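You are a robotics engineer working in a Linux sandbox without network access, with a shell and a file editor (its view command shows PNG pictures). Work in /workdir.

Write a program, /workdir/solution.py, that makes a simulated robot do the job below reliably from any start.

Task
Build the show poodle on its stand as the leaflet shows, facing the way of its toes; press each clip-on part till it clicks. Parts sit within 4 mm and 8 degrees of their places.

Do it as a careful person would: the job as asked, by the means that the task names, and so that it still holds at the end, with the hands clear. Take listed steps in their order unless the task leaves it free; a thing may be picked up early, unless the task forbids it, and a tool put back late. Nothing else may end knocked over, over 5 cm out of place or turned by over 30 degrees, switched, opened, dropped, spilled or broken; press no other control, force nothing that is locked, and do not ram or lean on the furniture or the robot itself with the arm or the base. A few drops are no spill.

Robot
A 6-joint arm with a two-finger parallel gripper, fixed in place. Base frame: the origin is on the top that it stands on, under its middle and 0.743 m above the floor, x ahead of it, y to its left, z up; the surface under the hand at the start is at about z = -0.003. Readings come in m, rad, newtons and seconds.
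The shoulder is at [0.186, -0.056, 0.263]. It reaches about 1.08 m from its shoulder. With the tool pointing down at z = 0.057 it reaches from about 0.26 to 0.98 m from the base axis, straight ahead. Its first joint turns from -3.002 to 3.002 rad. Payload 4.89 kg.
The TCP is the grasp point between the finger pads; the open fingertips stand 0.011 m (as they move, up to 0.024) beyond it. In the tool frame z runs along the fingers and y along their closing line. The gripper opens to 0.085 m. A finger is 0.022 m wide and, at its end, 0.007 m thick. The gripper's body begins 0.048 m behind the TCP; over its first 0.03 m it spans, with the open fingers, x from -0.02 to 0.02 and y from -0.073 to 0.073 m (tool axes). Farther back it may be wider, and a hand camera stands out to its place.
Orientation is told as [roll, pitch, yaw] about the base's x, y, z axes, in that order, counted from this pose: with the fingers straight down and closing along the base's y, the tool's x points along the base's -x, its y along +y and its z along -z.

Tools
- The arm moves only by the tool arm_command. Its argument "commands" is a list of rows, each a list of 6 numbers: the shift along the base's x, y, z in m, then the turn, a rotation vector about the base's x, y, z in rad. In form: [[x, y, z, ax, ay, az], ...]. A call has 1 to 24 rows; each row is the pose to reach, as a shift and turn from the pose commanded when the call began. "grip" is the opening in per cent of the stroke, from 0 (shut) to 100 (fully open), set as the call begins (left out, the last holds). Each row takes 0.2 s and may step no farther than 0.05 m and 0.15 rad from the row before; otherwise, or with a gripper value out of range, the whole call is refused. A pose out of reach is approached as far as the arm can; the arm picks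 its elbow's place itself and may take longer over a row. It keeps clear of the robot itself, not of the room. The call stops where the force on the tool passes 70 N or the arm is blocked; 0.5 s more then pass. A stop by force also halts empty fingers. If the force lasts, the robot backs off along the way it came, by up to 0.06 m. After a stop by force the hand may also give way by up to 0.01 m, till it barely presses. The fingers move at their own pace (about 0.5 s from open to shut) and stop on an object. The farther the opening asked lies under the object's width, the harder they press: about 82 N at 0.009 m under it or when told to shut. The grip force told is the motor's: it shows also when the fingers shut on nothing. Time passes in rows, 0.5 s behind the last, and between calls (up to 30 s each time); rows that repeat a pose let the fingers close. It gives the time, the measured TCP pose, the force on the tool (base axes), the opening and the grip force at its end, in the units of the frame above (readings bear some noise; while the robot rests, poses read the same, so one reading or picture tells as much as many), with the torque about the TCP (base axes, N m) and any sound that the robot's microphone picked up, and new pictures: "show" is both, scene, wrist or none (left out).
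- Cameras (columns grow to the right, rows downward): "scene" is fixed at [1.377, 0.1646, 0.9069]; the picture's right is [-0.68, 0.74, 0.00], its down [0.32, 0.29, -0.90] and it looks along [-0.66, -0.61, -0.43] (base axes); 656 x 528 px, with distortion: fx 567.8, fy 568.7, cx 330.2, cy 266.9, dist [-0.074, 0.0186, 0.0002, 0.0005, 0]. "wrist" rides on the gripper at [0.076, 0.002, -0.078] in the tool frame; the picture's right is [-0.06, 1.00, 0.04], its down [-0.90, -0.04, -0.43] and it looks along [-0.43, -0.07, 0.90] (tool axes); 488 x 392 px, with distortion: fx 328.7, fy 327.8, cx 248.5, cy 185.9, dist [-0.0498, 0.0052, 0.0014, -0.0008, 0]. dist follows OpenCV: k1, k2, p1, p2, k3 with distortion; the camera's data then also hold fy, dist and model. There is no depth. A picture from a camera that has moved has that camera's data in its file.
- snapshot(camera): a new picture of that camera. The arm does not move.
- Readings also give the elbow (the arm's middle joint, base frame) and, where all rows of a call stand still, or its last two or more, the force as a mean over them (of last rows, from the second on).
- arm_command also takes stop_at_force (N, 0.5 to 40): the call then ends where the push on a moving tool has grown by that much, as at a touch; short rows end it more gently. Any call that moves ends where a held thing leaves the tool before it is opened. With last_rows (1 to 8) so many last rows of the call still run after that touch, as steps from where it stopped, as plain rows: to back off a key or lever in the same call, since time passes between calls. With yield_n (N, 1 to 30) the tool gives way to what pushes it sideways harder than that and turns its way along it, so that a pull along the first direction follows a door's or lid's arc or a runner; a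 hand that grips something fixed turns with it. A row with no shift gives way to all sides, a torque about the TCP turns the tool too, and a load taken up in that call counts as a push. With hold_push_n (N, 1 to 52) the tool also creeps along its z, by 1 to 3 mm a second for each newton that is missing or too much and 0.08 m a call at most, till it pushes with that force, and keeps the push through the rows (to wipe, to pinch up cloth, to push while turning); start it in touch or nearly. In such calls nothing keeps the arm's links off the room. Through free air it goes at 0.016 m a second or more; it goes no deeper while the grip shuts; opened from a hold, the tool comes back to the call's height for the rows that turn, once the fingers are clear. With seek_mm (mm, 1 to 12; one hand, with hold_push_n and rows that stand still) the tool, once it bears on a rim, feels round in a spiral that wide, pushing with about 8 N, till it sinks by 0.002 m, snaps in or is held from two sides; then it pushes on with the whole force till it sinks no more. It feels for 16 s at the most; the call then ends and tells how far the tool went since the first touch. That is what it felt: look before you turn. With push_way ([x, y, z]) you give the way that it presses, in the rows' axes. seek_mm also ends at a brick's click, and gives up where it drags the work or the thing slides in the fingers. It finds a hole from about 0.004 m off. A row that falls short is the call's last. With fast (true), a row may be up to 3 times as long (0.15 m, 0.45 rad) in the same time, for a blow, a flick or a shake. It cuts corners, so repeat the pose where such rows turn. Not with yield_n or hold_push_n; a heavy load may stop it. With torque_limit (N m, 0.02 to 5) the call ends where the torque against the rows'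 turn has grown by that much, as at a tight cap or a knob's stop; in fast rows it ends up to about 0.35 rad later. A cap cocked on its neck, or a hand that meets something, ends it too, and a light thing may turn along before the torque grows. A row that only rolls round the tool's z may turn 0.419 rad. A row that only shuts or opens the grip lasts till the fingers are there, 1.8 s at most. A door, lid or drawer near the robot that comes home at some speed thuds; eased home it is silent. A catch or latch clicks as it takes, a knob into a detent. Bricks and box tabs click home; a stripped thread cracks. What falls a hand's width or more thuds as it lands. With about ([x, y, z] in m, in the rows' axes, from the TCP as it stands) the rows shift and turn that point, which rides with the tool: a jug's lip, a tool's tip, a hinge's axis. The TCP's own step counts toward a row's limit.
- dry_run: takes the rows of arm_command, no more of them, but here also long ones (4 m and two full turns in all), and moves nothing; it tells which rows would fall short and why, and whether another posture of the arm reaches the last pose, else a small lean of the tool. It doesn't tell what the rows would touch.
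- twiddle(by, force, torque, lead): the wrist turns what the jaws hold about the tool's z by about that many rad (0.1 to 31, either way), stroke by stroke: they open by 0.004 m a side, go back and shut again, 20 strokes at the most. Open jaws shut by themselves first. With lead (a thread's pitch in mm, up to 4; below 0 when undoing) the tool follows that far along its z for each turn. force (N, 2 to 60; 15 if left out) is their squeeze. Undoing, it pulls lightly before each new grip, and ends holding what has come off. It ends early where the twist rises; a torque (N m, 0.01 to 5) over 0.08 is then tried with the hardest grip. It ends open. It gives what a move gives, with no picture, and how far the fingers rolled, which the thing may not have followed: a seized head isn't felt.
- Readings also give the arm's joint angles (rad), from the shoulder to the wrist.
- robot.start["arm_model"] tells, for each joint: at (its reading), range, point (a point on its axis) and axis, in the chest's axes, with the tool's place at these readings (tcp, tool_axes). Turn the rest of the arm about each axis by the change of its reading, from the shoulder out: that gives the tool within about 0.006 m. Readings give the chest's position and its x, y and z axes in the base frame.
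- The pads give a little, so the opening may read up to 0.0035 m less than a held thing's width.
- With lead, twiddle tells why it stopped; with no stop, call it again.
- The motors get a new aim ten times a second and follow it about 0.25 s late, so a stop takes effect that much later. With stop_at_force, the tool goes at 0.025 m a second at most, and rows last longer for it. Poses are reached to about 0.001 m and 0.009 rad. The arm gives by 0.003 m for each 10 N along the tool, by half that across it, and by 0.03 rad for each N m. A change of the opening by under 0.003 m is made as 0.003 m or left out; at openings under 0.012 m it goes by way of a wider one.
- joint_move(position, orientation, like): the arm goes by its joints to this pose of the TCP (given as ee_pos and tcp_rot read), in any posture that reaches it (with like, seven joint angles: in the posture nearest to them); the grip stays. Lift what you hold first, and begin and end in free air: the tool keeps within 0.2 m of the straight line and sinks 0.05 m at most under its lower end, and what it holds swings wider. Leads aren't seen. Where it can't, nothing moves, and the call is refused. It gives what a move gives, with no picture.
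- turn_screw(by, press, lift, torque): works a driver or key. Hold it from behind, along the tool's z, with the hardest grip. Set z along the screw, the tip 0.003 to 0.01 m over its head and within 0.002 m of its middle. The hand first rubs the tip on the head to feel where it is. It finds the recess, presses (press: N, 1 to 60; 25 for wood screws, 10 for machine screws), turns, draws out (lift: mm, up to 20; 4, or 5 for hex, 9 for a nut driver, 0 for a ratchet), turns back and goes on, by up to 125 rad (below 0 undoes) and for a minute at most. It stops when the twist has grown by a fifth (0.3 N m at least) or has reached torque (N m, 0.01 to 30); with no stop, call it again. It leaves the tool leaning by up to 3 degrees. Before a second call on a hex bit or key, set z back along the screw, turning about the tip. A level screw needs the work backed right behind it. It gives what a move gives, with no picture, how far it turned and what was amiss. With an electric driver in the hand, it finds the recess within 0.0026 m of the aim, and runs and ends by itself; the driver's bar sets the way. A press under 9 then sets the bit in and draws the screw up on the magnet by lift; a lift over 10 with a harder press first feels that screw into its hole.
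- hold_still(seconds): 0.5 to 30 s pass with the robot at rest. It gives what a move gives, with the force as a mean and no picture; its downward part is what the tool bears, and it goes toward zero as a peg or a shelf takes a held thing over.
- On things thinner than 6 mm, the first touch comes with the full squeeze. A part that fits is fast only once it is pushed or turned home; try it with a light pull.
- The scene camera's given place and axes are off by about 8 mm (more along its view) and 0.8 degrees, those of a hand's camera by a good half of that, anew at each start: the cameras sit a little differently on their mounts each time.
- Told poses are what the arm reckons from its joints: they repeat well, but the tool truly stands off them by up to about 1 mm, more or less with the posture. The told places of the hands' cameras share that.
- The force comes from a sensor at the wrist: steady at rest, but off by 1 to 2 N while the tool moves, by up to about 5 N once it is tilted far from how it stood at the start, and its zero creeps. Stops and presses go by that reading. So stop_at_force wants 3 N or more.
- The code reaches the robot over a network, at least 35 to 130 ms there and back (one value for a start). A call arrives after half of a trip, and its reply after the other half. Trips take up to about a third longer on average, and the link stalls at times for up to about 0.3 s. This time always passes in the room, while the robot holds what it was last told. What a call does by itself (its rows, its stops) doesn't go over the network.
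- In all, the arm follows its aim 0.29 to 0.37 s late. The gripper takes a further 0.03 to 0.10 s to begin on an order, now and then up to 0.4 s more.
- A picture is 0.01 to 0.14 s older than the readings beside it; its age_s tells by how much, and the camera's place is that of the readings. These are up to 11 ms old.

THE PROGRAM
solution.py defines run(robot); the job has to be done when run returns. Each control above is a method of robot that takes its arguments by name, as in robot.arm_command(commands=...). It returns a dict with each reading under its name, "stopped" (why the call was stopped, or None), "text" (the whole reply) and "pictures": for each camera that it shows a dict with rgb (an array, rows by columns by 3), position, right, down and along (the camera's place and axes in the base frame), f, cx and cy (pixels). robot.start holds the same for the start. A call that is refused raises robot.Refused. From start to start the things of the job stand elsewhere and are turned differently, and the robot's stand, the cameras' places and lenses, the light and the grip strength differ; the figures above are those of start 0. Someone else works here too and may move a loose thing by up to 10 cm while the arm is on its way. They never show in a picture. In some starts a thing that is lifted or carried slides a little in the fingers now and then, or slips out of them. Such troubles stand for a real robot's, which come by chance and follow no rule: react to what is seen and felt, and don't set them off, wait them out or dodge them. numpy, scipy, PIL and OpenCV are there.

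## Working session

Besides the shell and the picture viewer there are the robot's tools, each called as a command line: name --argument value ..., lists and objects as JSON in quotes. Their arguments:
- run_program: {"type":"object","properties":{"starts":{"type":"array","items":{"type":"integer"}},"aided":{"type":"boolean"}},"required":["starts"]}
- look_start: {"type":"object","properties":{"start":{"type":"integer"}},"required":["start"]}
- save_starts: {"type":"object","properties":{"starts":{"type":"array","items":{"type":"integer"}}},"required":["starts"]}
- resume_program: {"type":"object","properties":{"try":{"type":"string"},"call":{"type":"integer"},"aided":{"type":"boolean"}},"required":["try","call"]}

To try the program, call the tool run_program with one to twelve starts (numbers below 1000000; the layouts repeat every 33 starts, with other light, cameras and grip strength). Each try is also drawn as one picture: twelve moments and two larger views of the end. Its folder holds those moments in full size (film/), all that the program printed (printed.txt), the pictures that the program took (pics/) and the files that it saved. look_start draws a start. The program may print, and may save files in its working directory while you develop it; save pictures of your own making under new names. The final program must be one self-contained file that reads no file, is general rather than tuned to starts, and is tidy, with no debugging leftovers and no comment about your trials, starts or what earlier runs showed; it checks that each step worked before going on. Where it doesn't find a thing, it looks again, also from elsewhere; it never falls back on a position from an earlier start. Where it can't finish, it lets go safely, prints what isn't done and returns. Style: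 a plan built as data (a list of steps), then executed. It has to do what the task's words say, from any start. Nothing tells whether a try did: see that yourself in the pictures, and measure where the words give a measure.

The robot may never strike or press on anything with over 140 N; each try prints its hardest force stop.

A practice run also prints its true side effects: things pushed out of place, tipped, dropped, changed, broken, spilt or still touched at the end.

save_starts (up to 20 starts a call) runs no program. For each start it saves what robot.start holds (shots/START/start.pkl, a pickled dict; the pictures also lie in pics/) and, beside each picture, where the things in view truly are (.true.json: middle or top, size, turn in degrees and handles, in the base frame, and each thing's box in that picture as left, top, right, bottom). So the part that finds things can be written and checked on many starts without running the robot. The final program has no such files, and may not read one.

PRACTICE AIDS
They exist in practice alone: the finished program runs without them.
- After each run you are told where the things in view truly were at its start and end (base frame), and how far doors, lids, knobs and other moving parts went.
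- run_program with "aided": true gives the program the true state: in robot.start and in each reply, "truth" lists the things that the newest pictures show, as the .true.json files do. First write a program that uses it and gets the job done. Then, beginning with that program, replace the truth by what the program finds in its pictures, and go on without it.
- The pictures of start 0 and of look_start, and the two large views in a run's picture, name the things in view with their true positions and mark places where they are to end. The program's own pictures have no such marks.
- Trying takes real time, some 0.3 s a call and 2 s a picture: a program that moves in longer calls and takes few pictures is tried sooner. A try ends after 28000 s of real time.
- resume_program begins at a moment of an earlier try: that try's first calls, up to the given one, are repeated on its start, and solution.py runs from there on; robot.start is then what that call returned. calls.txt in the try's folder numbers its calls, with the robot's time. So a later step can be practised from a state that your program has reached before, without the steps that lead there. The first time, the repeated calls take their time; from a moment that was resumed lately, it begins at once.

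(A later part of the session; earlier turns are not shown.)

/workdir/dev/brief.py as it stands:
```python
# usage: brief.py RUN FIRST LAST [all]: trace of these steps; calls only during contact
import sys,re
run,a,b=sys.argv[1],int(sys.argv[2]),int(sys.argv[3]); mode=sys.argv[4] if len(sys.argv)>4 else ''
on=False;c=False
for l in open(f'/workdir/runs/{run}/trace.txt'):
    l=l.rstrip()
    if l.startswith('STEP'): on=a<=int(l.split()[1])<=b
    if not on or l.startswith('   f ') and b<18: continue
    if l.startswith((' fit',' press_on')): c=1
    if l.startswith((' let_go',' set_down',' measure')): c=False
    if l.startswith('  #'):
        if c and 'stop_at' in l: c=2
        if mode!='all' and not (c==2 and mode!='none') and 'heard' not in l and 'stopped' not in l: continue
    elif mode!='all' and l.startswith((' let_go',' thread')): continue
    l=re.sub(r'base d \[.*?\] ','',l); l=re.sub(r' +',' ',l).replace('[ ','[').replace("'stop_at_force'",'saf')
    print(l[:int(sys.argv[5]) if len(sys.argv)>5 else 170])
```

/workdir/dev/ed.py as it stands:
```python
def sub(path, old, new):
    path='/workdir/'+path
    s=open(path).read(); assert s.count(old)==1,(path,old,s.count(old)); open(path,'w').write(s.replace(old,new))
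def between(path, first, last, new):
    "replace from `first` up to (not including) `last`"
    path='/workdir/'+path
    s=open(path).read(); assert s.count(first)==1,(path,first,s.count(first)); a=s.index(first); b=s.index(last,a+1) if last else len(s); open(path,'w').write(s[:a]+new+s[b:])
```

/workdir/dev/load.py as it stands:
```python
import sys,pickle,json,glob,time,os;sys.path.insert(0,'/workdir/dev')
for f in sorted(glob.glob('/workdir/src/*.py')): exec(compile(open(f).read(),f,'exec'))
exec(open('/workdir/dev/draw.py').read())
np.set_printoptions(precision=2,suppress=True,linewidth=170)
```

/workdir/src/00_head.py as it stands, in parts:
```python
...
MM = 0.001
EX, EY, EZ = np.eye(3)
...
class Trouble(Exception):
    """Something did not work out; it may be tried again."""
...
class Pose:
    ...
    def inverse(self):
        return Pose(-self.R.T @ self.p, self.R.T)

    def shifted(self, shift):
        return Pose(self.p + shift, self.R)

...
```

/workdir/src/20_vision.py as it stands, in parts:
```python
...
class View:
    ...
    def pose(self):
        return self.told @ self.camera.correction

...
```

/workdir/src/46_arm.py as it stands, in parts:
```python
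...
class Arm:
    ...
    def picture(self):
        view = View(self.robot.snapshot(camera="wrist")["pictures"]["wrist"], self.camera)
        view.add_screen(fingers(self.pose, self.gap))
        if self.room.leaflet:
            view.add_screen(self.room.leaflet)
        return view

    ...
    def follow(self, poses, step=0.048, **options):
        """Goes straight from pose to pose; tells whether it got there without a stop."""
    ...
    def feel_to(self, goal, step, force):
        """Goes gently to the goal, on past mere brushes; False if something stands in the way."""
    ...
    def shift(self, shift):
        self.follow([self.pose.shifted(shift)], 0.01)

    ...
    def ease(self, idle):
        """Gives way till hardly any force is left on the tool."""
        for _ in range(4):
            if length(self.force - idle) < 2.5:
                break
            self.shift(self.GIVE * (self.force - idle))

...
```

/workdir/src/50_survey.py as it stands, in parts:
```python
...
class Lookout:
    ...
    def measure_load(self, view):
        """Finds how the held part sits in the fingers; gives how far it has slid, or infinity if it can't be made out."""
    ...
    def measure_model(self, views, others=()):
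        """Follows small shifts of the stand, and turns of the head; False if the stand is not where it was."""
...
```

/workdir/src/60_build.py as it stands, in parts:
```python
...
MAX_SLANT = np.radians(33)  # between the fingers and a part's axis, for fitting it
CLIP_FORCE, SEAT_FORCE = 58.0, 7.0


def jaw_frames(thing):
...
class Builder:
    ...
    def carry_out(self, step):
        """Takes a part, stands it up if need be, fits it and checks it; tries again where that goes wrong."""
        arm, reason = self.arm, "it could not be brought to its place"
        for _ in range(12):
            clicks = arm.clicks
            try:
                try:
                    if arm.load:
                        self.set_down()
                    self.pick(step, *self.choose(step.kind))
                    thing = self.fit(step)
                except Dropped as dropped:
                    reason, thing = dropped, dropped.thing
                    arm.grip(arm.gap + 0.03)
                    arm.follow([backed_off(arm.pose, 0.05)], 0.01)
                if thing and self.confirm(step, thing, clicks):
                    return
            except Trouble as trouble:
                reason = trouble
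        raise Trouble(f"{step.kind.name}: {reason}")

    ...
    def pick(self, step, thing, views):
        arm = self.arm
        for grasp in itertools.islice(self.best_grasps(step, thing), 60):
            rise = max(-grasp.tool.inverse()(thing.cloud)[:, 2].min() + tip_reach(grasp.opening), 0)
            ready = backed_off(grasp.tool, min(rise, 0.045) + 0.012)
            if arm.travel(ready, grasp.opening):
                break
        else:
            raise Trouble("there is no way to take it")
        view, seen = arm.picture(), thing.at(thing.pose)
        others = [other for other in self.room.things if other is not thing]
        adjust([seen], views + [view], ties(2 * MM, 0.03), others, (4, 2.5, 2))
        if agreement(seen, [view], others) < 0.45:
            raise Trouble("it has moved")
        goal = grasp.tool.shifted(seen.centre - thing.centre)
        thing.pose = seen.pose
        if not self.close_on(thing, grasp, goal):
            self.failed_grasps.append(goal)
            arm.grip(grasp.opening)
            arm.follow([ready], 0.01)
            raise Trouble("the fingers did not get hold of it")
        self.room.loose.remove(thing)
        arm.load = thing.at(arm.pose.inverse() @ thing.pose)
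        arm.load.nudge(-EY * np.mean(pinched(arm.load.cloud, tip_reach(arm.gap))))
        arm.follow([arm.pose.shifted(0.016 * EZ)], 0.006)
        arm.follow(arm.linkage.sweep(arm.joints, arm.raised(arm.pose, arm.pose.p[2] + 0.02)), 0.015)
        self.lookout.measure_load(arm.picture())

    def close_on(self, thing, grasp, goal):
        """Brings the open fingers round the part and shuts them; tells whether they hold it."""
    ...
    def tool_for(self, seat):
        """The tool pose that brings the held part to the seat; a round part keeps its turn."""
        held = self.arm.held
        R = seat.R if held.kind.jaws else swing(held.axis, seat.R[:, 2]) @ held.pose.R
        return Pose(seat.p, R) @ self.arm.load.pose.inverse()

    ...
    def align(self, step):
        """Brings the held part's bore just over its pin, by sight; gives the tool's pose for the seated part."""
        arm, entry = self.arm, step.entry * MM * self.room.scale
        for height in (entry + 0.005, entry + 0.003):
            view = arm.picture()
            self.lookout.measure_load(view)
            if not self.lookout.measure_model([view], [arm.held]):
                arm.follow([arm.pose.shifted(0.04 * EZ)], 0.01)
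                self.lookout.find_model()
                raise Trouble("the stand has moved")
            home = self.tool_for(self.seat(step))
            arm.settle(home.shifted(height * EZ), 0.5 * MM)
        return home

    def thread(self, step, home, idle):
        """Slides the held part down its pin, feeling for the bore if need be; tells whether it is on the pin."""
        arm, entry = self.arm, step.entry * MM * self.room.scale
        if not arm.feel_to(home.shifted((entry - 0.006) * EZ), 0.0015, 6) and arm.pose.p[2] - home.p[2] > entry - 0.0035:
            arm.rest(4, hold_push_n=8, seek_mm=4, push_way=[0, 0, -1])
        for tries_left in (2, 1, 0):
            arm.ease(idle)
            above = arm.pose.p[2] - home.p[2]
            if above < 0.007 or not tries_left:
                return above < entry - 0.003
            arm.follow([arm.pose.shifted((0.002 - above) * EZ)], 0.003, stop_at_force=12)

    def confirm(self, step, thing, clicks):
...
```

```bash
cd /workdir && cat src/30_mats.py src/32_find.py src/42_hand.py; cat dev/debug.py dev/hooks.py
```

```text
# --------------------------------------------------------------------------- finding things

class Chart:
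    """A square, level grid of cells round a centre."""

    def __init__(self, centre, radius, cell):
        self.cell = cell
        line = np.arange(-radius, radius, cell)
        self.xy = np.dstack(np.meshgrid(line + centre[0], line + centre[1]))

    def points(self, height):
        return np.dstack([self.xy, np.broadcast_to(height, self.xy.shape[:2])])

    def disc(self, radius):
        size = 2 * int(round(radius / self.cell)) + 1
        return cv2.getStructuringElement(cv2.MORPH_ELLIPSE, (size, size))

    def mean(self, values, kernel):
        return cv2.filter2D(values.astype(np.float32), -1, kernel / kernel.sum(), borderType=cv2.BORDER_CONSTANT)

    def peaks(self, score, apart, floor, count):
        """The highest local maxima, as (row, column)."""
        top = ndimage.maximum_filter(score, 2 * int(apart / self.cell) + 1)
        cells = np.argwhere((score == top) & (score > floor))
        return sorted(map(tuple, cells), key=lambda cell: -score[cell])[:count]


def spot_mats(views):
    """The rough middles of the two green mats, or None."""
    chart = Chart((0, 0), 1.3, 0.01)
    points = chart.points(0.0)
    score = np.zeros(points.shape[:2], np.float32)
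    inner, ring = chart.disc(0.12), chart.disc(0.24) - np.pad(chart.disc(0.19), 5)
    for view in views:
        pixels = view.project(points)
        seen = view.holds(pixels)
        colour = np.log(sample(cv2.GaussianBlur(view.rgb, (0, 0), 1), pixels) + 8)
        light = colour.mean(2)
        near = seen & (length(chart.xy) < 0.9)
        if near.sum() < 500:
            continue
        colour -= np.median(colour[near & (light >= np.percentile(light[near], 85))], axis=0)
        red, green, blue = np.moveaxis(colour, 2, 0)
        felt = seen & (green - red > 0.11) & (green - blue > -0.04) & (green < -0.15) & (blue > red)
        bench = seen & (colour.mean(2) > -0.4) & ~felt
        merit = (chart.mean(felt, inner) - chart.mean(felt, ring)) * np.minimum(chart.mean(bench, ring) / 0.35, 1)
        score = np.maximum(score, cv2.GaussianBlur(merit, (0, 0), 3))
    score[(length(chart.xy) < 0.25) | (length(chart.xy) > 1.05)] = 0
    pairs = [pair for pair in itertools.combinations(chart.peaks(score, 0.15, 0.2, 5), 2)
             if 0.45 < length(chart.xy[pair[0]] - chart.xy[pair[1]]) < 0.8]
    if not pairs:
        return None
    return sorted((points[cell] for cell in max(pairs, key=lambda pair: score[pair[0]] * score[pair[1]])), key=length)


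def seen_values(views, points, image_of):
    """For each view, its image's values at these points; NaN where it does not see them."""
    pixels = [view.project(points) for view in views]
    return np.array([np.where(view.sees(at), sample(image_of(view), at), np.nan) for view, at in zip(views, pixels)])


def ranked(values, share):
    """The value that this share of the seeing views lie under; 0 where fewer than two see."""
    count = np.isfinite(values).sum(0)
    rank = (share * count).astype(int).clip(0, len(values) - 1)
    return np.where(count >= 2, np.take_along_axis(np.sort(values, 0), rank[None], 0)[0], 0)


def solidity(views, points, doubters):
    """How surely each point lies within something of the parts' warm colours; this share of the views may deny it."""
    return ranked(seen_values(views, points, lambda view: view.warm), doubters).astype(np.float32)


def balance_white(views, middles):
    """Takes the bench round the mats as the camera's white."""
    ring = np.array([middle + reach * heading(angle) for middle in middles for reach in (0.2, 0.23)
                     for angle in np.arange(0, 6.28, 0.05)])
    colours = np.vstack([sample(view.rgb, view.project(ring))[view.sees(view.project(ring))] for view in views]) + 1
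    colours = colours[colours.sum(1) > np.percentile(colours.sum(1), 35)]
    views[0].camera.white = np.median(colours / colours.mean(1, keepdims=True), axis=0)
    for view in views:
        view.develop()


class Mat:
    """A felt mat with a raised rim."""

    FELT, RIM, RIM_WIDTH, PEG = 8.3 * MM, 12.5 * MM, 5 * MM, 12 * MM

    def __init__(self, views, middle, bench):
        chart = Chart(middle, 0.28, 1.5 * MM)
        cold = seen_values(views, chart.points(bench + self.RIM), lambda view: -view.warmth)
        felt = cv2.morphologyEx((ranked(cold, 0.5) > 0.075).astype(np.uint8), cv2.MORPH_OPEN, chart.disc(4 * MM))
        labels, count = ndimage.label(felt)
        sizes = ndimage.sum(length(chart.xy - middle[:2]) < 0.15, labels, np.arange(1, count + 1))
        if not count or sizes.max() * chart.cell ** 2 < 0.015:
            raise Trouble("a mat is not where it seemed to be")
        centre, sides, angle = cv2.minAreaRect(chart.xy[labels == 1 + sizes.argmax()].astype(np.float32))
        self.pose = Pose([*centre, bench], turn(EZ * np.radians(angle)))
        self.half = np.array(sides) / 2

    def beyond(self, points):
        """How far the points lie outside the felt."""
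        return (np.abs(self.pose.inverse()(points)[..., :2]) - self.half).max(-1)

    @cached_property
    def rim(self):
        points = Chart(self.pose.p, 0.25, 2 * MM).points(self.pose.p[2] + self.RIM)
        points = points[np.abs(self.beyond(points) - self.RIM_WIDTH / 2) <= self.RIM_WIDTH / 2]
        return np.vstack([points, points[::2] - 5 * MM * EZ])

    def pegs(self, views, things):
        """The feet of the small wooden pegs that stand on the felt."""
        chart = Chart(self.pose.p, 0.21, 1.2 * MM)
        points = chart.points(self.pose.p[2] + self.FELT + self.PEG / 2)
        warmth = seen_values(views, points, lambda view: np.where(view.uncovered(things, 2), view.warmth, np.float32("nan")))
        inside = (self.beyond(points) < -7 * MM) & (np.isfinite(warmth).sum(0) >= 2)
        if not inside.any():
            return np.zeros((0, 3))
        warmth = ranked(warmth, 0.22)
        score = np.where(inside, warmth - 0.35 * np.median(warmth[inside]), -1)
        return np.reshape([points[cell] - self.PEG / 2 * EZ for cell in chart.peaks(score, 6 * MM, 0, 60)], (-1, 3))


def find_leaflet(views, bench):
    """The leaflet on its easel, as a wedge, from the print that matches between pictures."""
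    sift, points = cv2.SIFT_create(contrastThreshold=0.02), []
    marks = [sift.detectAndCompute(cv2.normalize(view.planes[..., 0], None, 0, 255, cv2.NORM_MINMAX, cv2.CV_8U), view.clear)
             for view in views]
    for (one, (keys, codes)), (two, (other_keys, other_codes)) in itertools.combinations(zip(views, marks), 2):
        base = two.pose.p - one.pose.p
        if not 0.06 < length(base) < 0.35 or min(len(keys), len(other_keys)) < 10:
            continue
        for best, second in cv2.BFMatcher().knnMatch(codes, other_codes, k=2):
            if best.distance < 0.75 * second.distance:
                rays = np.c_[one.rays(keys[best.queryIdx].pt), -two.rays(other_keys[best.trainIdx].pt)]
                depths = np.linalg.lstsq(rays, base, rcond=None)[0]
                if length(rays @ depths - base) < 4 * MM and 0.1 < depths.min() and depths.max() < 0.8:
                    points.append(one.pose.p + depths[0] * rays[:, 0])
    points = np.array([point for point in points if 0.015 < point[2] - bench < 0.4])
    random, members = np.random.default_rng(0), []
    for _ in range(600 if len(points) > 30 else 0):
        a, b, c = points[random.choice(len(points), 3, replace=False)]
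        normal = unit(np.cross(b - a, c - a))
        close = points[(np.abs((points - a) @ normal) < 4 * MM) & (points[:, 2] > bench + 0.04)]
        if 0.1 < abs(normal[2]) < 0.8 and len(close) > len(members):
            members = close
    if len(members) < 30:
        raise Trouble("the leaflet was not found")
    middle = members.mean(0)
    normal = np.linalg.svd(members - middle, full_matrices=False)[2][2]
    normal *= np.sign(normal[2])
    along = unit(np.cross(EZ, normal))
    up = np.cross(normal, along)
    spread = np.sort((members - middle) @ along)[[2, -3]]
    half = max(215 + max(404 - np.ptp(spread) / MM, 0) / 2, np.ptp(spread) / MM / 2 + 10)
    foot = middle + along * spread.mean() - up * (middle[2] - bench) / up[2]
    top = 310 * np.array([length(up[:2]), up[2]])
    section = np.vstack([np.linspace((-5, 0), top - (5, 0), 12), np.linspace((top[0] + 40, 0), top + (8, 0), 12)])
    wedge = Piece([(x, y, z) for x in np.linspace(-half, half, 16) for y, z in section], "steel")
    return Thing(Kind("leaflet", [wedge]), Pose(foot, np.c_[along, np.cross(EZ, along), EZ]))


def rest_poses(kind, scale):
    """The kind's ways of lying on the level z = 0, each as a list of things turned about z."""
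    for lean in kind.leans:
        count = 1 if kind.jaws is None and lean % 180 == 0 else 24 if kind.radius < 0.06 else 48
        things = []
        for yaw in np.arange(count) * 2 * np.pi / count:
            thing = Thing(kind, Pose(R=turn(yaw * EZ) @ turn(np.radians(lean) * EX)), scale)
            thing.nudge(-np.r_[thing.centre[:2], thing.world(kind.points)[:, 2].min()])
            things.append(thing)
        yield things


def footprint(thing, chart):
    """A filter that answers to the thing's coloured outline, seen from above."""
    half = int((thing.kind.radius * thing.scale + 0.01) / chart.cell)
    mask = np.zeros((2 * half + 1,) * 2, np.uint8)
    for piece in thing.pieces:
        if piece.colour not in ("steel", "post", "plate"):
            corners = cv2.convexHull(((thing.world(piece.points)[:, :2] / chart.cell + half) * 16).astype(np.int32))
            cv2.fillConvexPoly(mask, corners, int(piece.colour != "bore" or piece.radius < 6 * MM), shift=4)
    around = cv2.dilate(mask, chart.disc(7 * MM)) - cv2.dilate(mask, chart.disc(2 * MM))
    return (mask / mask.sum() - 0.7 * around / around.sum()).astype(np.float32)


def colour_match(thing, views, others):
    """How well the colours just inside the outline suit the thing (0 to 1)."""
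    colours = []
    for view in views:
        points, normals, names = outline(thing, view, others)
        chosen = np.isin(names, ("pink", "yellow", "red"))
        colours.append(sample(view.planes, view.project(thing.world(points[chosen])) - 2 * normals[chosen]))
    light, warm, yellow = np.vstack(colours).T
    if len(light) < 12:
        return 0.0
    warmth, hue = warm / (light + 10), np.median(yellow) / max(np.median(warm), 1)
    ramp = {"pink": (0.45, 0.2), "yellow": (-0.08, 0.16), "red": (0.0, -0.2), "plate": (0.45, 0.2)}[thing.kind.colour]
    suits = np.clip((hue - ramp[0]) / (ramp[1] - ramp[0]), 0, 1)
    return np.mean(warmth > 0.05) * (0.78 + 0.22 * suits)


def likeness(thing, views, others=()):
    views = [view for view in views if thing.shows_in(view)]
    return agreement(thing, views, others) * colour_match(thing, views, others) if views else 0.0


def best_views(views, point, count=4):
    seeing = [view for view in views if view.sees(view.project(point[None]))[0]]
    return sorted(seeing, key=lambda view: length(view.pose.p - point))[:count]


def candidates(kind, scale, views, chart, floor, others=(), tries=5):
    """Fitted guesses of where things of this kind lie on the chart, as (likeness, thing)."""
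    found = []
    for things in rest_poses(kind, scale):
        main = next(piece for piece in kind.pieces if piece.colour != "plate")
        solid = solidity(views, chart.points(floor + things[0].world(main.centre)[2]), 0.5 if kind is STAND else 0.22)
        scores = np.array([cv2.filter2D(solid, -1, footprint(thing, chart), borderType=cv2.BORDER_CONSTANT) for thing in things])
        for cell in chart.peaks(scores.max(0), 0.008, 0.4, tries):
            best = scores[(slice(None), *cell)].argmax()
            for index in {best, (best + len(things) // 2) % len(things)}:
                thing = things[index].at(things[index].pose.shifted(chart.points(floor)[cell]))
                near = best_views(views, thing.centre)
                if len(near) >= 2:
                    reach = max(6 * MM * near[0].focal[0] / length(near[0].pose.p - thing.centre), 4)
                    adjust([thing], near, ties(4 * MM, 0.1), others, (reach, 0.7 * reach, 2.5, 2))
                    found.append((likeness(thing, near, others), thing))
    return best_first(found)


def dark_spot(thing, view, others):
    """The pixel of a dark hole that the picture shows within the thing's outline, or None."""
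    nearer = [other for other in others if length(other.centre - view.pose.p) < length(thing.centre - view.pose.p)]
    inside = (1 - view.uncovered([thing])) & view.uncovered(nearer, 2) & cv2.erode(view.clear, None, iterations=3)
    size = 2 * int(4.5 * MM * view.focal[0] / length(view.pose.p - thing.centre)) + 1
    light = view.planes[..., 0] * inside
    filled = cv2.morphologyEx(light, cv2.MORPH_CLOSE, cv2.getStructuringElement(cv2.MORPH_ELLIPSE, (size, size)))
    depth = (filled - light) / (filled + 10) * cv2.erode(inside, None, iterations=2)
    if depth.max() < 0.3:
        return None
    labels = ndimage.label(depth > depth.max() / 2)[0]
    return np.argwhere(labels == labels.flat[depth.argmax()]).mean(0)[::-1]


def turned_to(thing, axis):
    """The thing, turned about its grip point to have this axis."""
    R = swing(thing.axis, axis) @ thing.pose.R
    return thing.at(Pose(thing.world(thing.kind.grip * EZ) - thing.kind.grip * thing.scale * R[:, 2], R))


def by_its_bore(thing, views, others):
    """Guesses for a bead, as (likeness, thing), that have its bore where the pictures show it; none if they don't."""
    middle, ways = thing.world(thing.kind.grip * EZ), []
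    for view in views:
        pixel = dark_spot(thing, view, others)
        if pixel is not None:
            ray = view.rays(pixel)
            aside = np.cross(ray, np.cross(view.pose.p - middle, ray))
            ways.append(ray * np.sqrt(max(length(middle - thing.pose.p) ** 2 - aside @ aside, 0)) - aside)
    if not ways:
        return []
    guesses = [turned_to(thing, axis) for axis in (sum(ways), thing.axis * np.sign(sum(ways) @ thing.axis))]
    for guess in guesses:
        adjust([guess], views, ties(4 * MM, 0.2), others, (8, 5, 3, 2))
    return [(likeness(guess, views, others), guess) for guess in guesses]


def clash(a, b):
    """Whether two things claim the same room."""
    if length(a.centre - b.centre) > a.kind.radius + b.kind.radius:
        return False
    return max(a.contains(b.cloud, 1 * MM).mean(), b.contains(a.cloud, 1 * MM).mean()) > 0.15


STROKE = 0.085


def tip_reach(gap):
    """How far the fingertips stand beyond the TCP at this opening."""
    return np.sqrt(0.0567 ** 2 - (gap / 2 - 0.0055) ** 2) - 0.032


def hand_boxes(gap):
    """The hand as boxes (low and high corner, tool frame), to be mirrored in y; the pad comes first."""
    y, tip = gap / 2 / MM, tip_reach(gap) / MM
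    return MM * np.array([
        [(-11, y, tip - 14), (11, y + 8, tip)],
        [(-11, y, tip - 38), (11, y + 14, tip - 14)],
        [(-19, y - 2, tip - 55), (19, y + 29, tip - 36)],
        [(-20, 0.6 * y, -48), (20, 70, tip - 55)],
        [(-20, -70, -95), (20, 70, -48)],
        [(-52, -40, -145), (40, 40, -82)],
        [(30, -28, -135), (100, 28, -76)],
        [(-54, -45, -270), (54, 45, -115)]])


def pinched(points, tip):
    """Where the pads, which reach to `tip`, meet these points (tool frame) along the closing line."""
    between = points[(np.abs(points[:, 0]) < 0.011) & (np.abs(points[:, 2] - tip + 0.018) < 0.019), 1]
    return between.min(initial=0), between.max(initial=0)


def fingers(tool, gap):
    """The fingers as a thing that blocks the hand camera's sight."""
    boxes = hand_boxes(gap)[:3] / MM + [[-1], [1]]
    return Thing(Kind("fingers", [block(*(box * [1, side, 1]).T, "steel") for box in boxes for side in (1, -1)]), tool)




# ======== development wrapper (not part of the final program) ========
import pickle, time, sys, traceback, os
np.set_printoptions(precision=1, suppress=True, linewidth=200)
cv2.setNumThreads(1)
class Spy:
    def __init__(s, robot, start=None, n=0):
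        s.r, s.start, s.Refused, s.n, s.truth, s.pics, s.t = robot, start or robot.start, robot.Refused, n, robot.start.get('truth') or [], [], 0
        s.f = open('trace.txt', 'w')
    def log(s, *a): print(*a, file=s.f, flush=True)
    def __getattr__(s, name):
        def call(**k):
            if s.n > 2100: raise KeyboardInterrupt('too many calls')
            r = getattr(s.r, name)(**k); s.n += 1
            if r.get('truth'): s.truth = r['truth']
            if name == 'snapshot':
                a = getattr(B[0], 'arm', None) if B else None
                s.pics.append(dict(n=s.n, cam=k['camera'], pic=r['pictures'][k['camera']], truth=r.get('truth'), reading={x: y for x, y in (a.reading if a else s.start).items() if x != 'pictures'}, who=[f.name for f in traceback.extract_stack()[-7:-1]]))
                s.log(f'  #{s.n} pic', s.pics[-1]['who'][-2])
            elif name == 'dry_run':
                if 'would fall short' in r: s.log(f'  #{s.n} dry', r['text'][:130])
            else:
                s.t = r['t']
                extra = {x: y for x, y in r.items() if x not in ('text', 't', 'ee_pos', 'tcp_rot', 'contact_force', 'torque', 'finger_gap', 'grasp_force', 'joint angles', 'elbow', 'chest position', 'chest axes', 'truth', 'pictures') and not x.startswith(('joints allow', 'stopped in', 'mean force')) and y is not None}
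                if 'changed by as much' in str(extra.get('stopped')): extra['stopped'] = extra['stopped'][11:17] + 'force'
                s.log(f'  #{s.n} t{r["t"]:.0f}', len(k.get('commands', [])), np.array(k['commands'][-1][:3]) * 1e3 if 'commands' in k else name, {x: round(y, 1) if isinstance(y, float) else y for x, y in k.items() if x != 'commands'} or '', '->', np.array(r['ee_pos']) * 1e3, 'F', r['contact_force'], 'gap %.1f/%.0f' % (r['finger_gap'] * 1e3, r['grasp_force']), extra or '')
            return r
        return call
B = []; FITS = []
def dump(t): return (t.kind.name, t.pose.p, t.pose.R, t.scale)
def terr(t):
    c = [u for u in B[0].arm.robot.truth if t.kind.name.replace('pompom', 'pompon').replace('tail', 'poodle tail') in u['name']]
    if not c: return ''
    u = min(c, key=lambda u: length(t.centre - u['centre']))
    return f'err {(t.centre - u["centre"]) * 1e3} truetilt {u["tilt"]}'
def tilt(t): return np.degrees(angle_between(t.axis, EZ))
def note(tag, t):
    a = B[0].arm; FITS.append((a.robot.n, tag, dump(t), [dump(o) for o in a.room.things if o is not t], a.camera.correction.p, a.camera.correction.R))
def wrap(cls, name, before=None, after=None):
    if not hasattr(cls, name): return
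    f = getattr(cls, name)
    def g(self, *a, **k):
        c = before(self, *a, **k) if before else None
        r = f(self, *a, **k)
        if after: after(self, c, r, *a, **k)
        return r
    setattr(cls, name, g)
def L(*a): B[0].arm.robot.log(*a)
exec(HOOKS)
def save_state(b, k):
    r = b.room
    pickle.dump(dict(n=b.arm.robot.n, start={x: y for x, y in b.arm.robot.start.items()}, bench=r.bench, scale=r.scale, pegs=r.pegs, mats=[(m.pose.p, m.pose.R, m.half) for m in r.mats], leaf=(r.leaflet.kind.points, r.leaflet.pose.p, r.leaflet.pose.R),
                     built=[dump(t) for t in r.built], loose=[dump(t) for t in r.loose], cam=(b.arm.camera.correction.p, b.arm.camera.correction.R, b.arm.camera.white), mount=(b.arm.mount.p, b.arm.mount.R), reading={x: y for x, y in b.arm.reading.items() if x != 'pictures'}), open(f'state{k}.pkl', 'wb'))
KINDS = {k.name: k for k in list(globals().values()) if isinstance(k, Kind)}
def undump(d): return Thing(KINDS[d[0]], Pose(d[1], turn(rotvec_of(d[2]))), d[3])
def load_state(b, s):
    r = b.room; r.bench, r.scale, r.pegs = s['bench'], s['scale'], s['pegs'] if RESUME[0] > '013' else s['pegs'][:80:8] - [.002, 0, .006]
    for p, R, h in s['mats']:
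        m = Mat.__new__(Mat); m.pose, m.half = Pose(p, R), h; r.mats.append(m)
    r.leaflet = Thing(Kind('leaflet', [Piece(s['leaf'][0] / MM, 'steel')]), Pose(*s['leaf'][1:]))
    r.built, r.loose = [undump(d) for d in s['built']], [undump(d) for d in s['loose']]
    b.arm.camera.correction, b.arm.camera.white = Pose(*s['cam'][:2]), s['cam'][2]
real_run = run
def run(robot):
    s = pickle.load(open(f'/workdir/runs/{RESUME[0]}/state{RESUME[1]}.pkl', 'rb')) if RESUME else None
    spy = Spy(robot, {**s['start'], **{x: y for x, y in s['reading'].items()}} if s else None, s['n'] if s else 0)
    wrap(Builder, '__init__', lambda self, r: B.append(self))
    first = RESUME[1] if RESUME else 0
    all_steps = list(PLAN)
    _sv = Lookout.survey
    Lookout.survey = (lambda self, w: load_state(B[0], s)) if s else (lambda self, w: _sv(self, [x.kind for x in all_steps]))
    def pre(self, step):
        k = all_steps.index(step); save_state(self, k); L(f'STEP {k} {step.kind.name} call {spy.n} t {spy.t:.0f} cpu {time.process_time():.0f}')
    wrap(Builder, 'carry_out', pre)
    _co = Builder.carry_out
    Builder.carry_out = lambda self, step: _co(self, step) if first <= PLAN.index(step) < LAST else None
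    if LAST < 18: Builder.inspect = lambda self: ['cut short']
    wrap(Builder, 'inspect', lambda self: (save_state(self, 18), L(f'STEP 18 inspect call {spy.n}')), lambda self, c, r: [L('   f', t.kind.name, self.room.built[0].local(t.pose.p) * 1e3, 'tilt %.1f' % tilt(t), terr(t)) for t in self.room.built])
    def bark(*a): raise KeyboardInterrupt('cpu watchdog')
    try:
        import signal; signal.signal(signal.SIGVTALRM, bark); signal.setitimer(signal.ITIMER_VIRTUAL, 1100)
    except Exception as e: L('no watchdog', e)
    try:
        real_run(spy)
    except BaseException:
        L(traceback.format_exc()); print(traceback.format_exc()[-500:])
    finally:
        try: save_state(B[0], 'end')
        except Exception: L(traceback.format_exc())
        L(f'END call {spy.n} t {spy.t:.0f} cpu {time.process_time():.0f}')
        pickle.dump((spy.pics, FITS), open('log.pkl', 'wb'))
def _survey(self, c, r, w):
    a = self.arm; st = self.room.built[0]
    L('SURVEY scale %.4f bench %.1f' % (self.room.scale, self.room.bench * 1e3), 'corr', a.camera.correction.p * 1e3, np.degrees(rotvec_of(a.camera.correction.R)).round(2).tolist(), len(self.room.loose), 'parts', len(self.room.pegs), 'pegs')
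    for t in self.room.things: L('   s', t.kind.name, t.centre * 1e3, 'tilt %.0f' % tilt(t), terr(t)); note('survey', t)
wrap(Lookout, 'survey', None, _survey)
def _measure(self, c, r, t):
    L(' measure', t.kind.name, t.centre * 1e3, 'moved', (t.centre - c) * 1e3, 'tilt %.0f' % tilt(t), terr(t), 'like %.2f views %d' % (likeness(t, r, self.room.things), len(r)) if r else 'GONE'); note('measure', t)
wrap(Lookout, 'measure', lambda self, t: t.centre, _measure)
def _load(self, c, r, v, *a, **k):
    t = self.arm.load
    L(' load d', (t.centre - c.centre) * 1e3, 'base d', (t.pose.p - c.pose.p) * 1e3, 'rot', np.degrees(rotvec_of(t.pose.R @ c.pose.R.T)), 'slant %.1f' % np.degrees(angle_between(t.axis, -EZ)), 'agree %.2f' % agreement(self.arm.held, [v]), terr(self.arm.held)); note('load', self.arm.held)
wrap(Lookout, 'measure_load', lambda self, v, *a, **k: self.arm.load.at(self.arm.load.pose), _load)
def _model(self, c, r, v, o=()):
    t = self.room.built[0]
    L(' model d', (t.pose.p - c.p) * 1e3, 'yaw %.2f' % np.degrees(rotvec_of(t.pose.R @ c.R.T))[2], 'agree %.2f' % agreement(Group(self.room.built), v, o), r, terr(t), *(("headyaw %.1f" % np.degrees(bearing(self.room.head[0].pose.R[:, 0])), [u["yaw"] for u in self.arm.robot.truth if "head" in u["name"]]) if self.room.head else ())); note('model', t)
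wrap(Lookout, 'measure_model', lambda self, *a: self.room.built[0].pose, _model)
def _seated(self, c, r, t, P):
    L(' seated', t.kind.name, 'd', (t.pose.p - P[0].p) * 1e3, 'rot', np.degrees(rotvec_of(t.pose.R @ P[0].R.T)), terr(t), '' if r else 'NOT SEEN'); note('seated', t)
wrap(Lookout, 'measure_seated', None, _seated)
wrap(Builder, 'close_on', lambda self, t, g, goal: L(' grasp w%.1f o%.1f m%.1f tilt%.0f slant%.0f' % (g.width * 1e3, g.opening * 1e3, g.merit, np.degrees(angle_between(g.tool.R[:, 2], -EZ)), np.degrees(angle_between(g.tool.R[:, 2], -t.axis))), g.stages), lambda self, c, r, *a: L('  gap %.1f/%.0f' % (self.arm.gap * 1e3, self.arm.reading['grasp_force']), r))
_g = grasps
def grasps(t, arm, *a):
    t0 = time.process_time(); r = _g(t, arm, *a)
    if len(r) < 10: L(' GRASPS', len(r))
    return r
for _n in ('set_down', 'fit', 'let_go', 'recover', 'thread', 'press_on', 'straighten_head'): wrap(Builder, _n, lambda self, *a, _n=_n, **k: L(' ' + _n))
wrap(Lookout, 'search', lambda self, *a: L(' SEARCH', a[0].name, a[1][0] * 1e3, len(a[1])))
wrap(Builder, 'tool_for', None, lambda self, c, r, s: L(' home', r.p * 1e3))
_ti = Trouble.__init__
def _tr(self, *a): Exception.__init__(self, *a); L(' TROUBLE', *a)
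Trouble.__init__ = _tr
```

```bash
cd /workdir && cat dev/slips.py; python3 dev/slips.py 019 | cut -c1-220; python3 dev/slips.py 018 | cut -c1-220; ls runs | tail -30; nproc
```

```text
import sys,re,glob,numpy as np
for f in sorted(glob.glob(f'/workdir/runs/{sys.argv[1]}*/trace.txt')):
    n=0;tot=0
    for l in open(f):
        if l.startswith('STEP'): st=' '.join(l.split()[1:3])
        if l.startswith('  #'): n=l.split()[0]; who=l.split()[2]
        if l.startswith(' load'):
            tot+=1
            v=[np.array(x.split(),float) for x in re.findall(r'\[(.*?)\]',l)]; ag=float(re.search(r'agree (\S+)',l)[1])
            if np.linalg.norm(v[0])>2 or np.linalg.norm(v[2])>3 or ag<.7 or (len(v)>3 and 2.7<np.linalg.norm(v[3])<45): print(f.split('/')[3][4:],st,n,who,re.sub(r'base d \[.*?\] ','',re.sub(' +',' ',l.strip()))[5:])
start1 5 hind #381 align d [-0. -0. 0.1] rot [-0.1 0.1 -0. ] slant 1.0 agree 0.68 err [-0.1 -0.5 -1. ] truetilt 1
start1 7 foreleg #566 align d [ 0.6 0.1 -0.2] rot [0.3 1. 0. ] slant 0.6 agree 0.66 err [-0.6 -0.1 0.4] truetilt 1
start1 11 collar #752 align d [-0. 0.1 0.2] rot [ 0. -0.7 -0. ] slant 1.0 agree 0.55 err [ 0. 0.2 -0.8] truetilt 0
start1 11 collar #756 align d [-0.1 -0.2 0.8] rot [ 0. 0.2 -0. ] slant 0.8 agree 0.68 err [-0.6 -0. -1.1] truetilt 1
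start1 16 tail #1079 align d [2.6 0. 5.1] rot [ -0. -10. -0.] slant 9.3 agree 0.43
start1 16 tail #1083 align d [ 0. -0. -0.4] rot [ 0. -8.5 0. ] slant 17.7 agree 0.67
start28 4 hind #252 align d [ 0.3 1.3 -2. ] rot [-3.1 1.2 0. ] slant 3.7 agree 0.89 err [0.4 0.2 0.1] truetilt 4
start28 8 body #514 align d [-0.3 -0.1 1. ] rot [-0. 1.1 -0.3] slant 1.1 agree 0.69 err [-0.9 0.8 -1.6] truetilt 1
start28 8 body #518 align d [ 0.1 0. -0.3] rot [-0.1 -0.2 0. ] slant 1.1 agree 0.69 err [-0.7 0.3 -1.2] truetilt 1
start28 9 neck #557 align d [-0.3 0. 0.1] rot [ 0.2 0.3 -0. ] slant 1.8 agree 0.59 err [ 0.1 -0.4 -0.2] truetilt 1
start28 9 neck #561 align d [-0.1 0.2 0.3] rot [ 0. -0. -0.] slant 1.8 agree 0.59 err [ 0.2 -0.4 0. ] truetilt 1
start28 11 collar #693 align d [-0.3 -0.3 0.2] rot [0. 0.9 0. ] slant 0.4 agree 0.62 err [0.8 0.4 0.2] truetilt 1
start28 16 tail #1075 align d [ 0.1 -0.1 0. ] rot [0. 0.4 0. ] slant 1.0 agree 0.47
start28 16 tail #1079 align d [-0.3 -0.1 0.1] rot [-0.1 -0.3 0. ] slant 0.7 agree 0.67
start29 16 tail #995 pick d [-4.4 -0.2 -0.9] rot [-0.1 1.7 -0.1] slant 64.8 agree 0.74
start29 16 tail #999 set_down d [-0.1 0. 0. ] rot [-0. 0.3 -0. ] slant 64.5 agree 0.66
start3 3 ankle #186 pick d [ 0. -0.1 -0.3] rot [ 0.1 3.5 -0. ] slant 28.8 agree 0.92 err [-0.6 -0.4 0.2] truetilt 0
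start3 8 body #563 pick d [0.6 0.7 0.1] rot [ 0.3 -0.7 -0.1] slant 15.2 agree 0.65 err [-0.2 -0.5 0.6] truetilt 4
start3 8 body #568 align d [-0.3 0.6 0.3] rot [0.4 0.4 0. ] slant 15.6 agree 0.68 err [-1. -0.3 0.9] truetilt 1
start3 9 neck #607 align d [-0.4 0.2 0.2] rot [-0. 0.8 -0. ] slant 1.3 agree 0.62 err [-0.6 -0.3 -0.8] truetilt 1
start3 9 neck #611 align d [-0.1 -0.1 0.2] rot [ 0. 0. -0.] slant 1.3 agree 0.61 err [ 0. -0.5 -0.6] truetilt 2
start3 10 mane #645 align d [ 0.3 0.2 -0.2] rot [ 0.3 1.2 -0.2] slant 1.3 agree 0.67 err [-0.4 -0.2 0.7] truetilt 0
start3 11 collar #704 align d [-0.3 -0.4 0.5] rot [ 0. -0.8 0. ] slant 1.2 agree 0.53 err [-0.3 0.4 0.1] truetilt 1
start4 3 ankle #192 pick d [3.7 0.1 1.4] rot [-0.1 4.7 -0.1] slant 40.3 agree 0.67 err [-0.1 0.1 2.3] truetilt 9
start4 8 body #622 align d [ 3.3 0. -0.2] rot [-0.3 0.5 0.8] slant 9.8 agree 0.77 err [-1.7 -1.2 -0.3] truetilt 5
start4 11 collar #781 align d [-0.5 -0.2 0.2] rot [-0. -0.9 -0. ] slant 0.8 agree 0.51 err [ 0.2 -0.7 -0. ] truetilt 0
start4 11 collar #784 align d [-0.1 -0.1 0.9] rot [ 0.1 0.3 -0. ] slant 0.5 agree 0.69 err [ 0.6 -1.1 -0.5] truetilt 1
start4 13 ear #915 align d [-0. 0. 0.] rot [ 0. -0. 0.] slant 2.0 agree 0.01 err [-12.1 -0.4 -33.5] truetilt 156
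start4 13 ear #919 align d [ 0. -0. 0.] rot [-0. -0. 0.] slant 2.0 agree 0.05 err [-12.1 -0.3 -32.7] truetilt 155
start7 2 ankle #174 pick d [-0.8 0. 0.2] rot [-0. 3.5 0. ] slant 23.5 agree 0.90 err [-0.1 -0.4 0.3] truetilt 0
start7 5 hind #406 align d [-0. 0.1 0.1] rot [-0.2 0.1 -0. ] slant 0.6 agree 0.68 err [-0.4 -0.4 -0.3] truetilt 1
start7 10 mane #681 align d [ 0.1 -0.2 -0.3] rot [0.2 2. 0. ] slant 2.2 agree 0.65 err [-0. 0.2 1.2] truetilt 0
start7 11 collar #730 align d [-0.2 -0.4 0.8] rot [ 0. -1. 0.] slant 1.3 agree 0.58 err [ 0.5 -0.1 -0.7] truetilt 0
start1 11 collar #808 align d [-0.2 -0.3 0.3] rot [ 0. -1. -0.] slant 1.0 agree 0.52 err [-0.5 -0.6 -0.3] truetilt 0
start1 11 collar #812 align d [-0.1 0.2 0.3] rot [ 0. 0.1 -0. ] slant 1.0 agree 0.64 err [-0.4 -0.2 -0.5] truetilt 1
start2 8 body #521 pick d [-0.5 0.2 -0.8] rot [ 0.1 0.4 -0.2] slant 29.2 agree 0.68 err [0.6 0.9 0.4] truetilt 4
start2 8 body #525 align d [-0.1 0.1 0.3] rot [0.3 0.1 0. ] slant 29.1 agree 0.69 err [0.5 0.6 0.2] truetilt 0
start2 8 body #527 align d [0.2 0.2 0.2] rot [-0.1 0.1 -0. ] slant 29.2 agree 0.69 err [0.2 0.1 0.4] truetilt 0
start2 10 mane #601 align d [ 0.1 0.1 -0.3] rot [-0.3 2.5 -0.2] slant 2.6 agree 0.56 err [-0.3 0.3 1.2] truetilt 0
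start2 11 collar #643 align d [-0.1 0.3 0.5] rot [-0. -0.7 0. ] slant 1.1 agree 0.59 err [ 1.3 0.4 -0.6] truetilt 0
start4 3 ankle #193 pick d [6.9 0.1 0.2] rot [-0. 0.5 0. ] slant 45.3 agree 0.75 err [-0.3 -0.1 2.6] truetilt 19
start7 5 hind #398 align d [-0.3 0.2 0.2] rot [ 0. 0. -0.] slant 1.0 agree 0.69 err [ 0.5 -0.5 -0.1] truetilt 1
start7 8 body #618 align d [ 0.1 0.1 -0.2] rot [-0.1 -0.2 -0.1] slant 0.7 agree 0.67 err [-0.7 0.1 -1.6] truetilt 0
start7 11 collar #758 pick d [-0.2 -0. 0.1] rot [-0.1 -0.8 -0. ] slant 0.9 agree 0.68 err [-0.6 -0.2 -0. ] truetilt 0
start7 11 collar #761 align d [-0.1 0.2 0.9] rot [-0.1 -0.3 -0. ] slant 1.2 agree 0.52 err [-1.3 -0.2 -1.5] truetilt 1
007_start25
007_start28
007_start4
007_start7
007_start9
008_start0
009_start0
009_start1
010_start0
011_start0
012_start0
013_start0
014_start0
015_start0
016_start0
017_start0
018_start1
018_start2
018_start4
018_start7
019_start1
019_start2
019_start25
019_start28
019_start29
019_start3
019_start32
019_start4
019_start7
019_start9
2
```

```bash
cd /workdir && cat > /tmp/e1.py <<'EOF'
exec(open('/workdir/dev/ed.py').read())
B='src/60_build.py'
sub(B,'''CLIP_FORCE, SEAT_FORCE = 58.0, 7.0
''','''CLIP_FORCE, SEAT_FORCE = 58.0, 7.0
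MAX_SLIP = 4.5 * MM  # a part that has slid farther in the fingers is put down and taken anew
''')
sub(B,'''        for _ in range(12):
            clicks''','''        for _ in range(15):
            clicks''')
sub(B,'''        self.lookout.measure_load(arm.picture())

    def close_on''','''        self.check_load()

    def check_load(self, rise=0.0):
        """Measures the held part and gives the picture; if it has slid, the hand rises and the try is given up."""
        view = self.arm.picture()
        if self.lookout.measure_load(view) > MAX_SLIP:
            self.arm.shift(rise * EZ)
            raise Trouble("it slid in the fingers")
        return view

    def close_on''')
sub(B,'''                self.lookout.measure_load(arm.picture())
                tool = self.tool_for(pose) if pose.R[2, 2] > 0.99 else pose @ arm.load.pose.inverse()
                if arm.feel_to(tool.shifted(4 * MM * EZ), 0.004, 5):''','''                slip = self.lookout.measure_load(arm.picture())
                if MAX_SLIP < slip < np.inf:
                    raise Trouble("it slid in the fingers")
                tool = self.tool_for(pose) if pose.R[2, 2] > 0.99 else pose @ arm.load.pose.inverse()
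                if arm.feel_to(tool.shifted(4 * MM * EZ), 0.004, 5) or slip == np.inf:''')
sub(B,'''            view = arm.picture()
            self.lookout.measure_load(view)
            if not self.lookout.measure_model([view], [arm.held]):
                arm.follow([arm.pose.shifted(0.04 * EZ)], 0.01)
''','''            view = self.check_load(0.04)
            if not self.lookout.measure_model([view], [arm.held]):
                arm.shift(0.04 * EZ)
''')
sub(B,'''                return above < entry - 0.003
''','''                return above < entry - 0.003
            self.check_load(entry - above + 0.04)
''')
EOF
python3 /tmp/e1.py; cat dev/show.py; python3 dev/brief.py 019_start1 16 16 none 200 | head -70
```

```text
# usage: show.py RUN out.png  spec...   spec: N (call number: whole picture with all outlines) or Nc (crop on the thing fitted after it)
exec(open('/workdir/dev/load.py').read())
KINDS={k.name:k for k in list(globals().values()) if isinstance(k,Kind)}
def undump(d): return Thing(KINDS[d[0]],Pose(d[1],d[2]),d[3])
def getrun(run):
    pics,fits=pickle.load(open(f'/workdir/runs/{run}/log.pkl','rb')); s=pickle.load(open(f'/workdir/runs/{run}/state0.pkl','rb')) if os.path.exists(f'/workdir/runs/{run}/state0.pkl') else pickle.load(open(sorted(glob.glob(f'/workdir/runs/{run}/state*.pkl'))[0],'rb'))
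    cam=Camera(); cam.correction,cam.white=Pose(*s['cam'][:2]),s['cam'][2]
    V={}
    for p in pics:
        if p['cam']!='wrist': continue
        v=View(p['pic'],cam); r=p['reading']; v.tool=Pose(r['ee_pos'],Rotation.from_euler('xyz',r['tcp_rot']).as_matrix()@TOOL_DOWN); v.add_screen(fingers(v.tool,min(r['finger_gap'],STROKE))); v.truth=p['truth']; v.who=p['who']; v.n=p['n']; V[p['n']]=v
    return V,fits
class Fake:
    Refused=Exception
    def __init__(s,start): s.start=start
    def snapshot(s,**k): return s.start
    def dry_run(s,**k): return {}
def getstate(run,k):
    s=pickle.load(open(f'/workdir/runs/{run}/state{k}.pkl','rb')); b=Builder(Fake(s['start'])); b.arm.reading=s['reading']; b.arm.mount=Pose(*s['mount'])
    r = b.room; r.bench, r.scale, r.pegs = s['bench'], s['scale'], s['pegs']
    for p, R, h in s['mats']:
        m = Mat.__new__(Mat); m.pose, m.half = Pose(p, R), h; r.mats.append(m)
    r.leaflet = Thing(Kind('leaflet', [Piece(s['leaf'][0] / MM, 'steel')]), Pose(*s['leaf'][1:]))
    r.built, r.loose = [undump(d) for d in s['built']], [undump(d) for d in s['loose']]
    b.arm.camera.correction, b.arm.camera.white = Pose(*s['cam'][:2]), s['cam'][2]
    return b
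def whole(v,things,pegs=(),k=1.5):
    im=cv2.resize((255*(v.rgb.clip(0,255)/255)**.8)[...,::-1].astype(np.uint8),None,fx=k,fy=k,interpolation=cv2.INTER_CUBIC)
    f=lambda p:tuple(int(round(x*16)) for x in (p+.5)*k-.5)
    for t in things:
        if t.shows_in(v):
            for p in v.project(t.world(outline(t,v,things,4)[0])): cv2.circle(im,f(p),10,(255,60,0),-1,16,4)
    if len(pegs):
        P=v.project(pegs)
        for p in P[v.holds(P)]: cv2.circle(im,f(p),10,(0,0,255),-1,16,4)
    cv2.putText(im,str(v.n),(3,14),0,.5,(0,255,255)); return im
if __name__=='__main__':
    V,fits=getrun(sys.argv[1]); ims=[]
    for a in sys.argv[3:]:
        n=int(a.rstrip('cr')); f=next((f for f in fits if f[0]>=n and f[1]!='survey'),fits[-1]); t=undump(f[2]); o=[undump(d) for d in f[3]]
        ims.append(crop(t,V[n],o,label=f'{n} {f[1]} {t.kind.name}') if a[-1]=='c' else whole(V[n],[] if a[-1]=='r' else [t]+o))
    cols=4 if ims[0].shape[1]==320 else 2
    h=max(i.shape[0] for i in ims);w=max(i.shape[1] for i in ims);cols=min(cols,len(ims));M=np.zeros((h*-(-len(ims)//cols),w*cols,3),np.uint8)
    for j,i in enumerate(ims): M[j//cols*h:j//cols*h+i.shape[0],j%cols*w:j%cols*w+i.shape[1]]=i
    cv2.imwrite(sys.argv[2],M)
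def holding(run,k,n):
    "builder in the state of step k, holding the load measured at call n"
    pics,fits=pickle.load(open(f'/workdir/runs/{run}/log.pkl','rb')); b=getstate(run,k); arm=b.arm
    f=[f for f in fits if f[1]=='load' and f[0]>=n][0]; arm.reading=[p for p in pics if p['n']==f[0]][0]['reading']
    t=undump(f[2]); arm.load=t.at(arm.pose.inverse()@t.pose); b.room.loose=[undump(d) for d in f[3]][len(b.room.built):]
    return b
def tour(run):
    pics,fits=pickle.load(open(f'/workdir/runs/{run}/log.pkl','rb')); cam=Camera(); V=[]; T={}
    for p in pics:
        if p['who'][-2]=='from_above':
            v=View(p['pic'],cam); r=p['reading']; v.tool=Pose(r['ee_pos'],Rotation.from_euler('xyz',r['tcp_rot']).as_matrix()@TOOL_DOWN); v.add_screen(fingers(v.tool,.085)); V.append(v)
            for u in p['truth'] or []: T[u['name']]=u
    return V,T
STEP 16 tail call 1007 t 1438 cpu 152
 measure tail [329.5 -174.1 10.2] moved [-9.9 6.3 1. ] tilt 88 like 0.89 views 2
 grasp w13.0 o29.0 m-11.4 tilt20 slant107 2
 gap 12.7/77 True
 load d [0.1 0.1 -0.1] rot [-0. -0.6 -0. ] slant 106.5 agree 0.93
 fit
 set_down
 load d [0.4 -0. -0.1] rot [-0.1 -0.3 -0.2] slant 106.2 agree 0.93
 #1029 t1472 7 [0.1 0.3 -5.7] {saf: 3} -> [445.2 -238.8 30.7] F [1.1, 0.9, 1.2] gap 12.7/76 {'stopped': 'row 6:force'}
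 measure tail [439.1 -251.7 8.6] moved [-0.8 -0.2 0.5] tilt 92 like 0.98 views 2
 grasp w12.7 o28.7 m-3.5 tilt25 slant67 1
 gap 11.2/62 True
 load d [0.3 -0. 0.9] rot [-0. 0.8 -0. ] slant 66.1 agree 1.00
 fit
 set_down
 load d [0.3 -0.1 -0. ] rot [-0. -0.4 -0.1] slant 66.5 agree 1.00
 home [447.5 -240.4 31.7]
 #1056 t1515 7 [-0. -0.4 -5.5] {saf: 3} -> [447.7 -240.3 32.2] F [1.4, 3.4, 0.8] gap 11.2/61 {'stopped': 'row 6:force'}
 measure tail [439.1 -261.2 24.1] moved [0. 0.4 -0.6] tilt 1 like 0.97 views 2
 grasp w12.7 o28.7 m7.9 tilt1 slant1 0
 gap 12.3/76 True
 load d [-0. 0.1 0.3] rot [-0. -0.1 0. ] slant 0.8 agree 0.83
 fit
 load d [2.6 0. 5.1] rot [-0. -10. -0.] slant 9.3 agree 0.43
 model d [0.1 -0.4 -0. ] yaw 0.72 agree 0.86 True err [-1.2 -1.4 2. ] truetilt 0 headyaw -167.5 [-168.0]
 home [433.1 -505.7 203.9]
 load d [0. -0. -0.4] rot [0. -8.5 0. ] slant 17.7 agree 0.67
 model d [0.1 0.6 0. ] yaw 0.18 agree 0.82 True err [-1.1 -0.9 2. ] truetilt 0 headyaw -166.3 [-168.0]
 home [432. -507.2 202.5]
 #1087 t1557 8 [-0.6 -0.4 -9.1] {saf: 6} -> [432.1 -507.5 211.3] F [-0.2, 1.6, 1.5] gap 12.3/76 {'stopped': 'row 8:force'}
 #1090 t1560 4 [0. 0. -6.8] {saf: 12} -> [431.9 -507.6 211.3] F [-0.3, 1.7, 1.8] gap 12.3/77 {'stopped': 'row 4:force'}
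 #1091 t1562 4 [0. 0. -6.8] {saf: 12} -> [432. -507.8 211.3] F [0.1, 1.7, 2.3] gap 12.3/77 {'stopped': 'row 4:force'}
 #1106 t1578 3 [0. 0. 0.] {'grip': 26.6} -> [431.6 -504.3 211.7] F [0.4, 1.8, 1.7] gap 22.4/0 {'heard': 'thud'}
 seated tail d [-3.4 1.3 3.7] rot [0. -0. -0.1] NOT SEEN
 SEARCH tail [432.6 -498.8 189.4] 1
 measure tail [408.1 -442.4 1. ] moved [-0.1 0.7 0.8] tilt 88 like 0.97 views 2
 GRASPS 4
 grasp w43.8 o49.8 m-18.9 tilt20 slant92 2
 gap 34.0/7 False
 TROUBLE the fingers did not get hold of it
 measure tail [413.3 -445.6 0.4] moved [5. -3.2 -0.5] tilt 91 like 0.97 views 2
 GRASPS 0
 TROUBLE there is no way to take it
 measure tail [413.3 -446. -0.2] moved [0. -0.3 -0.6] tilt 93 like 0.91 views 2
 GRASPS 0
 TROUBLE there is no way to take it
 measure tail [413.4 -446. -0.4] moved [0.1 -0.1 -0.2] tilt 94 like 0.94 views 2
 GRASPS 0
 TROUBLE there is no way to take it
 measure tail [413.2 -446.1 -0.4] moved [-0.2 -0. -0. ] tilt 94 like 0.93 views 2
 GRASPS 0
 TROUBLE there is no way to take it
 measure tail [413.3 -446.1 -0.6] moved [0.1 -0.1 -0.1] tilt 96 like 0.95 views 2
 GRASPS 0
 TROUBLE there is no way to take it
 measure tail [413.3 -446.3 -0.7] moved [-0. -0.2 -0.1] tilt 95 like 0.95 views 2
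 GRASPS 0
 TROUBLE there is no way to take it
 measure tail [413.2 -446.3 -1. ] moved [-0.2 0. -0.3] tilt 95 like 0.93 views 2
 GRASPS 0
 TROUBLE there is no way to take it
 measure tail [413.2 -446.1 -0.7] moved [0. 0.1 0.3] tilt 96 like 0.94 views 2
 GRASPS 0
 TROUBLE there is no way to take it
 TROUBLE tail: there is no way to take it
END call 1192 t 1690 cpu 179
```

```bash
cd /workdir && cat > /tmp/e2.py <<'EOF'
exec(open('/workdir/dev/ed.py').read())
B='src/60_build.py'
between(B,'''        for tries_left in (2, 1, 0):
            arm.ease(idle)''','''    def confirm''','''        for tries_left in (2, 1, 0):
            arm.ease(idle)
            above = arm.pose.p[2] - home.p[2]
            if above < 0.007:
                return True
            if tries_left:
                arm.follow([arm.pose.shifted((0.002 - above) * EZ)], 0.003, stop_at_force=12)
        self.check_load(entry + 0.03)
        return above < entry - 0.003

''')
EOF
python3 /tmp/e2.py; grep -n "pic" runs/019_start1/trace.txt | tail -4; grep -n "pic" runs/019_start4/trace.txt | tail -4
```

```text
1382:  #1182 pic look
1384:  #1185 pic look
1389:  #1188 pic look
1391:  #1191 pic look
1559:  #1404 pic look
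1561:  #1407 pic look
1563:  #1410 pic look
1565:  #1413 pic look
```

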